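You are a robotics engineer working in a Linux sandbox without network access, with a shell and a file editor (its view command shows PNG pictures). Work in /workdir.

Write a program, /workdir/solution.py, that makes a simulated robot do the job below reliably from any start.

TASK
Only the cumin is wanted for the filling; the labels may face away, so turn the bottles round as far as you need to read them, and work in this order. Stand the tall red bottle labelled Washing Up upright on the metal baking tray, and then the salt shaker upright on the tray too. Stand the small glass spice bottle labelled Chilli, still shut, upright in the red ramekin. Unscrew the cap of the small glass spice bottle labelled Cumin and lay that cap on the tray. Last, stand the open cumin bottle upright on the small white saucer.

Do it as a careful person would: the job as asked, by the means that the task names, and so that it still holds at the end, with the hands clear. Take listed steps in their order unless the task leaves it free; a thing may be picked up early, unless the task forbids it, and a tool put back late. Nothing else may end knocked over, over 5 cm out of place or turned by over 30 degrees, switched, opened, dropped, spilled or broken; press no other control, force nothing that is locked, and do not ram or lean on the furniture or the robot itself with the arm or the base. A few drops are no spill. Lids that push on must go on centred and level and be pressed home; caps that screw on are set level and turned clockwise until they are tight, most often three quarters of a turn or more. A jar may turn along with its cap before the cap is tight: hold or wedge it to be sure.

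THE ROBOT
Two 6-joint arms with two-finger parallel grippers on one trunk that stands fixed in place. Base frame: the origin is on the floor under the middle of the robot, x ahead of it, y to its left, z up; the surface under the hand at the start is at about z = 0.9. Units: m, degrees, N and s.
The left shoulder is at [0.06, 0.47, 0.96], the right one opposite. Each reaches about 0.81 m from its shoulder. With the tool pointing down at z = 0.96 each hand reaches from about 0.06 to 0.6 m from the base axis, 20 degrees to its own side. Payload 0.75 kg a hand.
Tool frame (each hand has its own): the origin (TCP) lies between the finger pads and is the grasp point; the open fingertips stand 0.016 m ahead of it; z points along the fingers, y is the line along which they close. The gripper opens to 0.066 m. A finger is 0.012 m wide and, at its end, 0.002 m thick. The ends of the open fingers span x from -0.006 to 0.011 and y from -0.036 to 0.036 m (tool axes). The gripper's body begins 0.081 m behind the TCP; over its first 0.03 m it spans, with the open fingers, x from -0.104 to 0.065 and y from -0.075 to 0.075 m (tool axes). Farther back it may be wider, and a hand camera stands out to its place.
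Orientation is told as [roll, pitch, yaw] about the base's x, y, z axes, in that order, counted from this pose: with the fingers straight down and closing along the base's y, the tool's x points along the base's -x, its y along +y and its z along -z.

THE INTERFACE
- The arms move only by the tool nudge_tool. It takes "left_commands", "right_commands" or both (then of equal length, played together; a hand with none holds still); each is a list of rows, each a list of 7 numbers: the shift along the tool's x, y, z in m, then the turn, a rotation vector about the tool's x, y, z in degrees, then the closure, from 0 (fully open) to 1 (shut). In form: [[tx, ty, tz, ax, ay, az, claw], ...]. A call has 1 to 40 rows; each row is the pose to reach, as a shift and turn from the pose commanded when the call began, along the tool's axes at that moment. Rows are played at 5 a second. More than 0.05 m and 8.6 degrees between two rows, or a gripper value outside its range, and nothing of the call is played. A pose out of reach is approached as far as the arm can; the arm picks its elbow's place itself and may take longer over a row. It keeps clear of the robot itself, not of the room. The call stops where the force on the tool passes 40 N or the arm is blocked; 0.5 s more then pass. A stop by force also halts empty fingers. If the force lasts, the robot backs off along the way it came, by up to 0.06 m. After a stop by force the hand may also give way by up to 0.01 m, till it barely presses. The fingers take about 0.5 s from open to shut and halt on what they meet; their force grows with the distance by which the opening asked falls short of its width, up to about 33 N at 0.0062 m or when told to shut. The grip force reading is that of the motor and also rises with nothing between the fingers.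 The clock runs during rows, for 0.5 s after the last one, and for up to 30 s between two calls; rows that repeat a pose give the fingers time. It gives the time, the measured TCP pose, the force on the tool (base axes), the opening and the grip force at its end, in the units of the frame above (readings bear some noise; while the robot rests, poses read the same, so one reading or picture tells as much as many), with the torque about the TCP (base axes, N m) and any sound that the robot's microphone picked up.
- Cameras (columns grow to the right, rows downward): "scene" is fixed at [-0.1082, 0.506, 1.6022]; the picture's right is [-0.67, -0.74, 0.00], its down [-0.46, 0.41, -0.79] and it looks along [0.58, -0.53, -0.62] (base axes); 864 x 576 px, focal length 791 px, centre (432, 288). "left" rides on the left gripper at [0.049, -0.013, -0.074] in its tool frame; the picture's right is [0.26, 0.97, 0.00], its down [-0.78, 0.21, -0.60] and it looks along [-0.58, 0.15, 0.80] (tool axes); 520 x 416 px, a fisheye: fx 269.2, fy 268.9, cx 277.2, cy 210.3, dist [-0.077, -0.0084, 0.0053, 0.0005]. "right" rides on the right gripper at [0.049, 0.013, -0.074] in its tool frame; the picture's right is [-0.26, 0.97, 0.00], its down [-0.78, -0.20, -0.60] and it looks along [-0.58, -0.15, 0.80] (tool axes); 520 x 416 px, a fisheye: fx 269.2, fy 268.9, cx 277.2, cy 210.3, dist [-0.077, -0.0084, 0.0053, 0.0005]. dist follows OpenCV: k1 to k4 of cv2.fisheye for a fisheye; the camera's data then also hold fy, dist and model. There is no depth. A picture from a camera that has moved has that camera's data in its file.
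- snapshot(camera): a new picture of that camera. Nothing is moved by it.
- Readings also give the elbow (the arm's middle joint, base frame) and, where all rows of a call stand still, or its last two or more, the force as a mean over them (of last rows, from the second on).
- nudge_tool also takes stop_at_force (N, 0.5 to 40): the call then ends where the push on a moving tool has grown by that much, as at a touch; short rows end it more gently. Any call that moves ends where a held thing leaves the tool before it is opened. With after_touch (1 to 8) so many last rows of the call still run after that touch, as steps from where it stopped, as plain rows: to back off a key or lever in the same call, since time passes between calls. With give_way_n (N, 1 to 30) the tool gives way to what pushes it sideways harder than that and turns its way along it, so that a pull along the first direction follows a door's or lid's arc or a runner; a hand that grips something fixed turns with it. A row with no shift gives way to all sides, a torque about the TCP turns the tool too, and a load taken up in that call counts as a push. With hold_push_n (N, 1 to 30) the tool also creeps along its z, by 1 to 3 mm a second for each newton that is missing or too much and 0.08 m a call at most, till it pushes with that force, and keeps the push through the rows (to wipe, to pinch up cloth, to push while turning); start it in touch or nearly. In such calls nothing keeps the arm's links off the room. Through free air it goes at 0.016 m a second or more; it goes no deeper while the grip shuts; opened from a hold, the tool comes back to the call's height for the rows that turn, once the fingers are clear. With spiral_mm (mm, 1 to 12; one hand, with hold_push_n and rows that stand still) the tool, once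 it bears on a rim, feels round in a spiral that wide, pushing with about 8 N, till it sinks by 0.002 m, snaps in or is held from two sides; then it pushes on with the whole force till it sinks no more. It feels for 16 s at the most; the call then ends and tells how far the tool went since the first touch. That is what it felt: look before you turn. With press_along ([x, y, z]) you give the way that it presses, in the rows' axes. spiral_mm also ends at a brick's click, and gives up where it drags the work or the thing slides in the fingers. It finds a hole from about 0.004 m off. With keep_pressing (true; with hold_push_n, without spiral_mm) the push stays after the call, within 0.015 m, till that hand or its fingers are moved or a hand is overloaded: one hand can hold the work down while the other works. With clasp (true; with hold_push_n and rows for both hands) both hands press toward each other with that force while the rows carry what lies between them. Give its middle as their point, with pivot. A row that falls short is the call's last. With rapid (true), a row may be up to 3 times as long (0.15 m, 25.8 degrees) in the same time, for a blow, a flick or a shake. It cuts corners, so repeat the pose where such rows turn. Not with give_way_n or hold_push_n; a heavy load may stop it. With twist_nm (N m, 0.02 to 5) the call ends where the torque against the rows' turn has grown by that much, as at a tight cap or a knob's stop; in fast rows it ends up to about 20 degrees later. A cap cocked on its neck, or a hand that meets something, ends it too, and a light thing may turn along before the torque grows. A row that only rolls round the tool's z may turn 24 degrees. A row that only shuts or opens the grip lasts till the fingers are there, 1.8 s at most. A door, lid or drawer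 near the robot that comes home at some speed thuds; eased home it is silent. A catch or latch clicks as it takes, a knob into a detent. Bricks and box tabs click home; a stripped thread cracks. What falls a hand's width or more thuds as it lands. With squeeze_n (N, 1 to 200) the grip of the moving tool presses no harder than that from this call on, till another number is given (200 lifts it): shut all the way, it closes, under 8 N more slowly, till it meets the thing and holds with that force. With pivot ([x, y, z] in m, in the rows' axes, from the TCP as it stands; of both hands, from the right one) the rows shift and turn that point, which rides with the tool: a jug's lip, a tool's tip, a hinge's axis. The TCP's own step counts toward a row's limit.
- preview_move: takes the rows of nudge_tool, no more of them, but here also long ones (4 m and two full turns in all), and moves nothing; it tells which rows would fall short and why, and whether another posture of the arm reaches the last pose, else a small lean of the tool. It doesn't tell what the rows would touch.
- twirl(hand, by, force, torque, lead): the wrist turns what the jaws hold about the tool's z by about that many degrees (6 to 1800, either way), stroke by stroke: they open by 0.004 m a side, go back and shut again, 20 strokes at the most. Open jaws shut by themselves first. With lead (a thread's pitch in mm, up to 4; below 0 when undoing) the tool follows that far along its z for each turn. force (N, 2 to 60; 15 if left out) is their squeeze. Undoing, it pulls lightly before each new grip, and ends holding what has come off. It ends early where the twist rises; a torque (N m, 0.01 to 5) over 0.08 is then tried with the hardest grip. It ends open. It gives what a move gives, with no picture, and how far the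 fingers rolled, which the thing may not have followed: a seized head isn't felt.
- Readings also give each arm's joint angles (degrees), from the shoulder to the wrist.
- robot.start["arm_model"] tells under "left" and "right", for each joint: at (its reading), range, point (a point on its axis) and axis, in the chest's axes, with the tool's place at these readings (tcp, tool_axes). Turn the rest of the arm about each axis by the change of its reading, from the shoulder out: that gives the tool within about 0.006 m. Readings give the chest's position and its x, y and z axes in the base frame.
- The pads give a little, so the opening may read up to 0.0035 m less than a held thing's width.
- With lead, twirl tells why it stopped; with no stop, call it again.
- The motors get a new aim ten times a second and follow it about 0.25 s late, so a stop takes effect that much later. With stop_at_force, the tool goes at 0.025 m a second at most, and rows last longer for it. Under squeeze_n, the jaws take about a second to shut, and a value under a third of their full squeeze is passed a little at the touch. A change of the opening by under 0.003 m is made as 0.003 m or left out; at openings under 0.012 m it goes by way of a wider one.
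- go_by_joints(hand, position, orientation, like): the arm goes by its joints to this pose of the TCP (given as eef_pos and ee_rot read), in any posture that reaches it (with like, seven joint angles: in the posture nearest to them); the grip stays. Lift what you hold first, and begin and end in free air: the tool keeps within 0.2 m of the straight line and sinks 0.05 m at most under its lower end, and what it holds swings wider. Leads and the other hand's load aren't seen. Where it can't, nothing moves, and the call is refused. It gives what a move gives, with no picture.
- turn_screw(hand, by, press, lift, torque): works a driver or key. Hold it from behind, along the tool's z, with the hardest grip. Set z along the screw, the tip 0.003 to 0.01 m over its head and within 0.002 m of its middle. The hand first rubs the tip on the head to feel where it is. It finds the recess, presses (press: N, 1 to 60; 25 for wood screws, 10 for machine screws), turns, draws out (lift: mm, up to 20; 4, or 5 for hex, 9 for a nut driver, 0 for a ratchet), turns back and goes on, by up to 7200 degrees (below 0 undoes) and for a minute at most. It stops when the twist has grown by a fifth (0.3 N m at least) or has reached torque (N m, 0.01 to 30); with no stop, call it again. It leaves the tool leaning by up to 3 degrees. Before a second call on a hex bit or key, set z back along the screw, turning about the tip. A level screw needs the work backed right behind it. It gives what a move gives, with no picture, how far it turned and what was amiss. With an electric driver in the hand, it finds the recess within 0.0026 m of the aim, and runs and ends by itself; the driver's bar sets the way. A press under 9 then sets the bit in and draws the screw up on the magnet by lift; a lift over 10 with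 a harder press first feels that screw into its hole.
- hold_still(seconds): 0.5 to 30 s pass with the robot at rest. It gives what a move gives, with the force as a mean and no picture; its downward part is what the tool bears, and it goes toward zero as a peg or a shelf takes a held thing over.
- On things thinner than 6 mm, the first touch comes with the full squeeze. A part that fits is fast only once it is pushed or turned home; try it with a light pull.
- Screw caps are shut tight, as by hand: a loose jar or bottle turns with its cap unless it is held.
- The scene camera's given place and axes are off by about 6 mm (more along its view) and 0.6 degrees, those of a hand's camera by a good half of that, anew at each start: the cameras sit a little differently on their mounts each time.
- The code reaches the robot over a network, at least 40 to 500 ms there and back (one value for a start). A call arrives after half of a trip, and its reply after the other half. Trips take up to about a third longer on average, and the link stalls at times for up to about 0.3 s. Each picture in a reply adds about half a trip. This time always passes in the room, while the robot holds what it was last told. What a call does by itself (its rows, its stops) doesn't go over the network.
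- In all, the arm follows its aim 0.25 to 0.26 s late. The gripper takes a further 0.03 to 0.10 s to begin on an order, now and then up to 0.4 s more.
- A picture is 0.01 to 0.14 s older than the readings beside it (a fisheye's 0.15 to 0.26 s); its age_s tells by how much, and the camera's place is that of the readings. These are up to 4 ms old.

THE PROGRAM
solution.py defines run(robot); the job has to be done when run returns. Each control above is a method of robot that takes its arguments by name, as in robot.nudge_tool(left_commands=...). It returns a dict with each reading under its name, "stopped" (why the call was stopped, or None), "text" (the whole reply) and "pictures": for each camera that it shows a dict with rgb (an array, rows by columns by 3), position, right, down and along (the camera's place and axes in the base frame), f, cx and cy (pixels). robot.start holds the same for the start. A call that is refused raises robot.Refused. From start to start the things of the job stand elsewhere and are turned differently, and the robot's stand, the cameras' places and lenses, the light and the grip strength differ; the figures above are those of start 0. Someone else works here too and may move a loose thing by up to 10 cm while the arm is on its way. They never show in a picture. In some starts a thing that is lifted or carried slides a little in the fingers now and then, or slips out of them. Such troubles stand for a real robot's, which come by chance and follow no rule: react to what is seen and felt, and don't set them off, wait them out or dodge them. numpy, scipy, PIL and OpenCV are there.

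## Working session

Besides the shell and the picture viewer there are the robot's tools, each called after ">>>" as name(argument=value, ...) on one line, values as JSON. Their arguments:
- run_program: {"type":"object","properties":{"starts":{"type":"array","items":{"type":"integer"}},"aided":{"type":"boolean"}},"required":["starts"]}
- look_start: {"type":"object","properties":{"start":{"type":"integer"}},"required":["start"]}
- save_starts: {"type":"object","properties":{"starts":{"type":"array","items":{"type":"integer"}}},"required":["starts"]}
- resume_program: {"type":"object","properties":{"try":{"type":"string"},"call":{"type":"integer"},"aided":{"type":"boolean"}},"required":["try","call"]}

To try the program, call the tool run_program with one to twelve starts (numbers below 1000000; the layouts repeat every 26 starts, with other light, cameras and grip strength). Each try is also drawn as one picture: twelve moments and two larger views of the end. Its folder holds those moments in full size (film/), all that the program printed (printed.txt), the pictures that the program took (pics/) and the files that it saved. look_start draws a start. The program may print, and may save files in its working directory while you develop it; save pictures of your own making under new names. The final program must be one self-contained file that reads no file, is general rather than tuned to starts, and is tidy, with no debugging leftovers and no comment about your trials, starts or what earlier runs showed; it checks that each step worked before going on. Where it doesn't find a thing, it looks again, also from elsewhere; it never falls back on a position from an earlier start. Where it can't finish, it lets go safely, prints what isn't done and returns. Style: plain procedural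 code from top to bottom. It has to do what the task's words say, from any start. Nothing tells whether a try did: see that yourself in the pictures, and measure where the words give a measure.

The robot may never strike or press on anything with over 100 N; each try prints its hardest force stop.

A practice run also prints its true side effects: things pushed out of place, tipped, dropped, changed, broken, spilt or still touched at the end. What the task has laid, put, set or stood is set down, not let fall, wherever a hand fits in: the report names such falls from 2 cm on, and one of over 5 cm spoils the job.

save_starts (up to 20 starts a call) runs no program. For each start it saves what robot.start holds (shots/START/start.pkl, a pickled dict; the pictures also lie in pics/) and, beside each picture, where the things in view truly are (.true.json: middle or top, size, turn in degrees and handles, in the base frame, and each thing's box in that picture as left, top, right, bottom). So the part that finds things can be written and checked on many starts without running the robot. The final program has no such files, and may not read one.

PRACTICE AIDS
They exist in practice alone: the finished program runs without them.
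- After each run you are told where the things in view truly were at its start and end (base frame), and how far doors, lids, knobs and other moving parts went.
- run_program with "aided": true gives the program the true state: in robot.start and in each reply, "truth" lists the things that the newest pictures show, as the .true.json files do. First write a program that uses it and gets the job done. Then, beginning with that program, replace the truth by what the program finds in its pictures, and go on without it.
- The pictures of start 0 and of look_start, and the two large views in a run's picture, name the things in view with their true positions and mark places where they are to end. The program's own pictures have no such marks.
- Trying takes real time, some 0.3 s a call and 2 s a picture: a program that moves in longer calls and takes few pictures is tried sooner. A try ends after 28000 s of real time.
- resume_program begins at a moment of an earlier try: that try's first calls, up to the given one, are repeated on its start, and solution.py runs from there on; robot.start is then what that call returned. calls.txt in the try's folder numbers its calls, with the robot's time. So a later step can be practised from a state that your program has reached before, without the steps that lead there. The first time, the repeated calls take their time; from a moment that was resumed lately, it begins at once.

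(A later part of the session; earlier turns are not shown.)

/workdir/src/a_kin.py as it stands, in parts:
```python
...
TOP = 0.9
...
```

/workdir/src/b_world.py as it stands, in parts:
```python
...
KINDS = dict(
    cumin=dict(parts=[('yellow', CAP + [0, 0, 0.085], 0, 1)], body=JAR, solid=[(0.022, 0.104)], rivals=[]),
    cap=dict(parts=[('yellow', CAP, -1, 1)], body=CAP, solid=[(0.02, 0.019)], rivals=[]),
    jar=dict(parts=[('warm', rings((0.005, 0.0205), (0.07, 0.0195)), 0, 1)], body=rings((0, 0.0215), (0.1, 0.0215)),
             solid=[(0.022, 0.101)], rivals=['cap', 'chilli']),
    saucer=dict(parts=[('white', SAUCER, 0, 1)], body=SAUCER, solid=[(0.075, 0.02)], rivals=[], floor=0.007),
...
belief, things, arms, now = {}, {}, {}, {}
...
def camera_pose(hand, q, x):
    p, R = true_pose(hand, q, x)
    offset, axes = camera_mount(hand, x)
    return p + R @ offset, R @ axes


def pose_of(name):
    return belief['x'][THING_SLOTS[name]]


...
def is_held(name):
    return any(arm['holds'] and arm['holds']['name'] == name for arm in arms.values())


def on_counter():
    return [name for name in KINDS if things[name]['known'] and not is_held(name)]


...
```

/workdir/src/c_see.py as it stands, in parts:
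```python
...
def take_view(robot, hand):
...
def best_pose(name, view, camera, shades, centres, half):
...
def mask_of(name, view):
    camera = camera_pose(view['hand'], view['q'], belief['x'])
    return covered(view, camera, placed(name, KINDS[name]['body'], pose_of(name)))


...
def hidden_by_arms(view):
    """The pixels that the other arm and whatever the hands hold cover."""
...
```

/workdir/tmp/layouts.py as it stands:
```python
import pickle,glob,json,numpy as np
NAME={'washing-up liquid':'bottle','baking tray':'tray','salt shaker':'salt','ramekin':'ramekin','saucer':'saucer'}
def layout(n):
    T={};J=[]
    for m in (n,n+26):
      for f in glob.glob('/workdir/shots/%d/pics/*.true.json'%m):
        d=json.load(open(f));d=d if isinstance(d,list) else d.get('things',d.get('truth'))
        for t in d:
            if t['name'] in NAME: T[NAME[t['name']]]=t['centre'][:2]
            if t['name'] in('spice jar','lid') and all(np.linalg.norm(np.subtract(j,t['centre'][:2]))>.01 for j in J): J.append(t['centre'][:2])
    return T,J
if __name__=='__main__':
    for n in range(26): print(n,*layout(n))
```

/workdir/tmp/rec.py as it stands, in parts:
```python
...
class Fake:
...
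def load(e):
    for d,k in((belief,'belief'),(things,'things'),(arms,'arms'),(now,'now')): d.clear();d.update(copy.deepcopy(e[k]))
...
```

View /workdir/tmp/a.png

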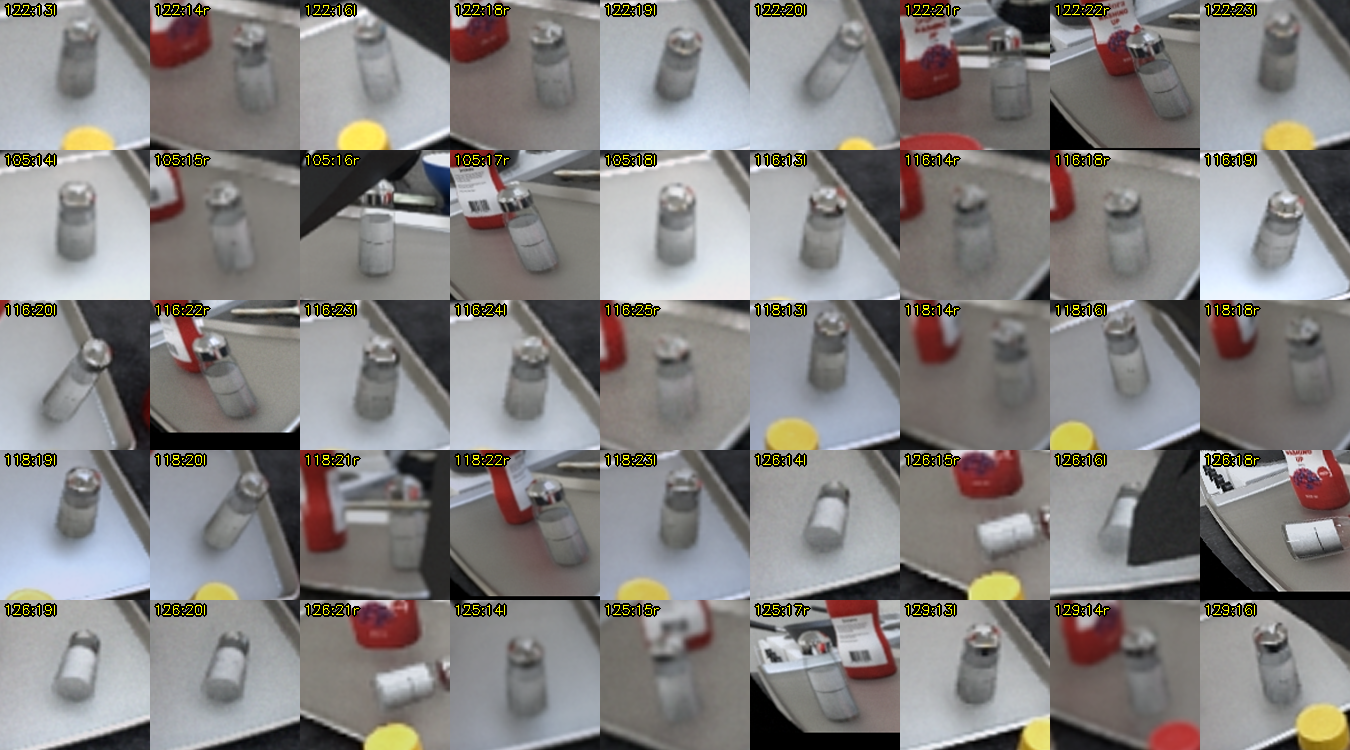

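```bash
cd /workdir; cat > tmp/saltexp.py <<'E'
import sys; sys.path.insert(0,'/workdir/tmp')
from rec import *
import rec
def K(n): return cv2.getStructuringElement(cv2.MORPH_ELLIPSE,(n,n))
def chans(v):
    g=v['rgb'][...,1];out={}
    out['odd']=(v['odd'],(30,90))
    for k in (21,31):
        c=cv2.morphologyEx(g,cv2.MORPH_CLOSE,K(k))
        out['bh%d'%k]=(np.minimum(500*(c-g)/(c+10),150),(15,45))
    c=cv2.morphologyEx(g,cv2.MORPH_CLOSE,K(31))
    out['bhd']=(cv2.dilate(np.minimum(500*(c-g)/(c+10),150),K(3)),(20,50))
    r=cv2.morphologyEx(g,cv2.MORPH_GRADIENT,K(3))
    out['busy']=(cv2.morphologyEx(np.minimum(800*r/(g+10),150),cv2.MORPH_CLOSE,K(15)),(30,60))
    return out
res={}
for d in sorted(glob.glob('/workdir/runs/012*')):
    D=pickle.load(open(d+'/rec.pkl','rb'));n=0
    for i,e in enumerate(D):
        load(e)
        if not things['salt']['known'] or is_held('salt') or things['salt']['floor']==TOP: continue
        R=Fake();R.e=e;v=take_view(R,e['hand']);cam=camera_pose(v['hand'],v['q'],belief['x'])
        blind=v['blind']|hidden_by_arms(v)
        for r in KINDS['salt']['rivals']:
            if r in on_counter(): blind|=mask_of(r,v)
        row=[]
        for k,(im,lv) in chans(v).items():
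            sh={'odd':np.clip((np.where(blind,np.float32('nan'),im)-lv[0])/float(lv[1]-lv[0]),0,1).astype(np.float32)}
            s,vis,p=best_pose('salt',v,cam,sh,[pose_of('salt')],0.012)
            row.append(s)
        if vis<0.8: continue
        res.setdefault((d[-3:]=='126',e['hand']),[]).append(row);n+=1
        if n>=7: break
print(list(chans(v)))
for k,r in sorted(res.items()):
    print(k,len(r));print(np.percentile(r,[0,10,25,50,100],axis=0))
E
time python tmp/saltexp.py
```

```text
['odd', 'bh21', 'bh31', 'bhd', 'busy']
(False, 'left') 64
[[0.376 0.503 0.463 0.379 0.396]
 [0.573 0.734 0.682 0.588 0.467]
 [0.671 0.812 0.772 0.653 0.502]
 [0.789 0.876 0.82  0.732 0.584]
 [0.95  0.986 0.977 0.935 0.934]]
(False, 'right') 13
[[0.127 0.051 0.064 0.108 0.005]
 [0.146 0.118 0.075 0.14  0.071]
 [0.246 0.192 0.188 0.169 0.246]
 [0.409 0.371 0.27  0.308 0.578]
 [0.726 0.733 0.665 0.643 0.836]]
(True, 'left') 6
[[0.327 0.176 0.228 0.224 0.411]
 [0.492 0.388 0.398 0.424 0.58 ]
 [0.663 0.602 0.574 0.629 0.756]
 [0.689 0.634 0.599 0.645 0.782]
 [0.753 0.679 0.65  0.676 0.789]]
(True, 'right') 1
[[0.143 0.255 0.264 0.281 0.17 ]
 [0.143 0.255 0.264 0.281 0.17 ]
 [0.143 0.255 0.264 0.281 0.17 ]
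 [0.143 0.255 0.264 0.281 0.17 ]
 [0.143 0.255 0.264 0.281 0.17 ]]
real	0m14.169s
user	0m14.149s
sys	0m0.204s
```

```bash
cd /workdir; python - <<'E'
s=open('tmp/saltexp.py').read()
a=s.index("    for k in (21,31):");b=s.index("    return out")
s=s[:a]+'''    for m in (1,5,7):
      for k,lv in ((21,(15,45)),(21,(25,55)),(25,(25,55))):
        h=cv2.medianBlur(np.uint8(np.minimum(g,255)),m).astype(np.float32) if m>1 else g
        c=cv2.morphologyEx(h,cv2.MORPH_CLOSE,K(k))
        out['bh%d/%d/%d'%(k,m,lv[0])]=(np.minimum(500*(c-h)/(c+10),150),lv)
'''+s[b:]
open('tmp/saltexp.py','w').write(s)
E
python tmp/saltexp.py
```

```text
['odd', 'bh21/1/15', 'bh21/1/25', 'bh25/1/25', 'bh21/5/15', 'bh21/5/25', 'bh25/5/25', 'bh21/7/15', 'bh21/7/25', 'bh25/7/25']
(False, 'left') 66
[[0.376 0.503 0.458 0.477 0.436 0.418 0.448 0.436 0.441 0.471]
 [0.574 0.736 0.766 0.788 0.804 0.816 0.836 0.854 0.848 0.853]
 [0.673 0.815 0.819 0.825 0.861 0.86  0.882 0.904 0.886 0.926]
 [0.796 0.877 0.878 0.886 0.898 0.918 0.92  0.953 0.956 0.969]
 [0.95  0.986 0.972 0.987 0.971 0.989 0.983 0.999 1.    0.999]]
(False, 'right') 11
[[ 0.156  0.051  0.035  0.048 -0.006 -0.016 -0.012  0.023  0.029  0.027]
 [ 0.246  0.118  0.19   0.161  0.136  0.19   0.141  0.169  0.163  0.16 ]
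 [ 0.384  0.296  0.275  0.246  0.278  0.284  0.259  0.288  0.237  0.268]
 [ 0.473  0.385  0.415  0.433  0.382  0.368  0.394  0.398  0.397  0.395]
 [ 0.726  0.733  0.73   0.715  0.679  0.641  0.682  0.625  0.562  0.65 ]]
(True, 'left') 6
[[0.188 0.176 0.192 0.209 0.125 0.126 0.13  0.129 0.105 0.103]
 [0.258 0.215 0.205 0.214 0.176 0.132 0.145 0.132 0.12  0.126]
 [0.41  0.34  0.326 0.326 0.335 0.271 0.29  0.263 0.269 0.277]
 [0.669 0.605 0.657 0.659 0.663 0.686 0.683 0.662 0.673 0.674]
 [0.753 0.679 0.696 0.702 0.714 0.751 0.75  0.749 0.711 0.715]]
(True, 'right') 1
[[0.143 0.255 0.234 0.233 0.138 0.115 0.123 0.108 0.068 0.075]
 [0.143 0.255 0.234 0.233 0.138 0.115 0.123 0.108 0.068 0.075]
 [0.143 0.255 0.234 0.233 0.138 0.115 0.123 0.108 0.068 0.075]
 [0.143 0.255 0.234 0.233 0.138 0.115 0.123 0.108 0.068 0.075]
 [0.143 0.255 0.234 0.233 0.138 0.115 0.123 0.108 0.068 0.075]]
```

```bash
cd /workdir; cat tmp/plan.py; grep -n "CUT\|way\|PLAN" runs/012_start123/log.txt | head -8 | cut -c1-400; grep -n "CUT" runs/012_start126/log.txt | cut -c1-400
```

```text
# offline planner feasibility over the layouts
import sys; sys.path.insert(0,'/workdir/tmp')
from rec import *
from layouts import layout
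exec(open('/workdir/src/f_job.py').read())
D=pickle.load(open('/workdir/runs/010_start0/rec.pkl','rb'))
def setq(hand,st):
    q=joints_for(hand,st)/MIRROR[hand]/DEG;now[hand+'_joint angles']=[q[0],q[1],0,*q[2:]]
for n in map(int,sys.argv[1:]) if len(sys.argv)>1 else range(26):
  for swap in(0,1):
    load(D[0]);belief['x']=np.zeros(34+3*len(KINDS));belief['P']=np.eye(len(belief['x']))
    things.clear()
    for k in KINDS: things[k]=dict(exists=False,known=False,floor=TOP,seen=0,seen_from=[])
    T,J=layout(n);T['cumin'],T['chilli']=J[swap],J[1-swap]
    for k in T: assume(k,np.r_[T[k],0],.001)
    for h in HANDS: setq(h,WATCH[h])
    out=[];t0=time.time()
    def sh(name,goal):
        cost,hand,st=best_grasp(name,goal)
        if hand is None: out.append(name+' NONE');return False
        setq(hand,st);take_hold(hand,name)
        for c,end in set_down_stances(hand,name,landing_spots(name,goal),st[3],arms[hand]['holds']['height'])[:6]:
            way=carry_way(hand,st,end,goal)
            if way: break
        arms[hand]['holds']=None;setq(hand,WATCH[hand])
        out.append('%s %s%.1f p%d h%d s%d'%(name[:3],hand[0],cost,st[3],(st[2]-TOP)*1e3,st[4])+(' NOWAY' if not way else (' +%d'%round((way[1][2]-way[-1][2])*1e3) if way[1][2]>way[-1][2]+.001 else '')+(' det' if abs(np.cross((way[2]-way[1])[:3],unit((way[3]-way[1])[:3]))[2])>.01 else '')))
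        assume(name,np.r_[end[:2],0],.001);return True
    for name,goal in(('bottle','tray'),('salt','tray'),('chilli','ramekin')):
        if not sh(name,goal): sh(name,'counter');sh(name,goal)
    if not opens_at(pose_of('cumin')[:2]): sh('cumin','counter');out.append(str(opens_at(pose_of('cumin')[:2])))
    xy=pose_of('cumin').copy();things['cumin'].update(exists=False,known=False);assume('jar',xy,.001)
    e=set_down_stances('left','cap',landing_spots('cap','tray'),90,.02);out.append('cap %.1f p%d'%(e[0][0],e[0][1][3]))
    sh('jar','saucer')
    print(n,' | '.join(out),'%.0fs'%(time.time()-t0),flush=True)
16:60 PLAN bottle tray 0.83 left [0.488, 0.309, 1.1, 20.0, 0.0, 0.0]
23:76 way [[0.486, 0.308, 1.099, 20.0, 0.0, 0.0], [0.486, 0.308, 1.138, 20.0, 0.0, 0.0], [0.601, 0.27, 1.138, 20.0, 0.0, 0.0], [0.716, 0.233, 1.138, 20.0, 0.0, 0.0], [0.716, 0.233, 1.138, 20.0, 0.0, 0.0]]
36:111 PLAN salt tray 1.43 left [0.428, 0.168, 0.955, 45.0, 0.0, 0.0]
43:129 way [[0.429, 0.168, 0.957, 45.0, 0.0, 0.0], [0.429, 0.168, 1.021, 45.0, 0.0, 0.0], [0.562, 0.217, 1.021, 45.0, 0.0, 0.0], [0.656, 0.111, 1.021, 45.0, 0.0, 0.0], [0.656, 0.111, 0.996, 45.0, 0.0, 0.0]]
45:138 CUT left stopped in row 27 (left hand): the force on the tool passed its limit at 40 N (the readings are from after the stop); the commanded pose is now the measured one []
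47:141 CUT left stopped in row 4 (left hand): the force on the tool passed its limit at 40 N (the readings are from after the stop); the commanded pose is now the measured one []
52:156 PLAN chilli ramekin 4.0 right [0.498, 0.035, 0.994, 35.0, 0.0, 0.0]
59:171 way [[0.498, 0.034, 0.991, 35.0, 0.0, 0.0], [0.498, 0.034, 1.059, 35.0, 0.0, 0.0], [0.564, -0.027, 1.059, 35.0, 0.0, 0.0], [0.629, -0.088, 1.059, 35.0, 0.0, 0.0], [0.629, -0.088, 1.059, 35.0, 0.0, 0.0]]
53:182 CUT left None ["left hand out of reach, approached as far as the arm can: row 1 (row 1: the arm can't take that pose from this posture; short by 0.0 m and 3.0 degrees)"]
```

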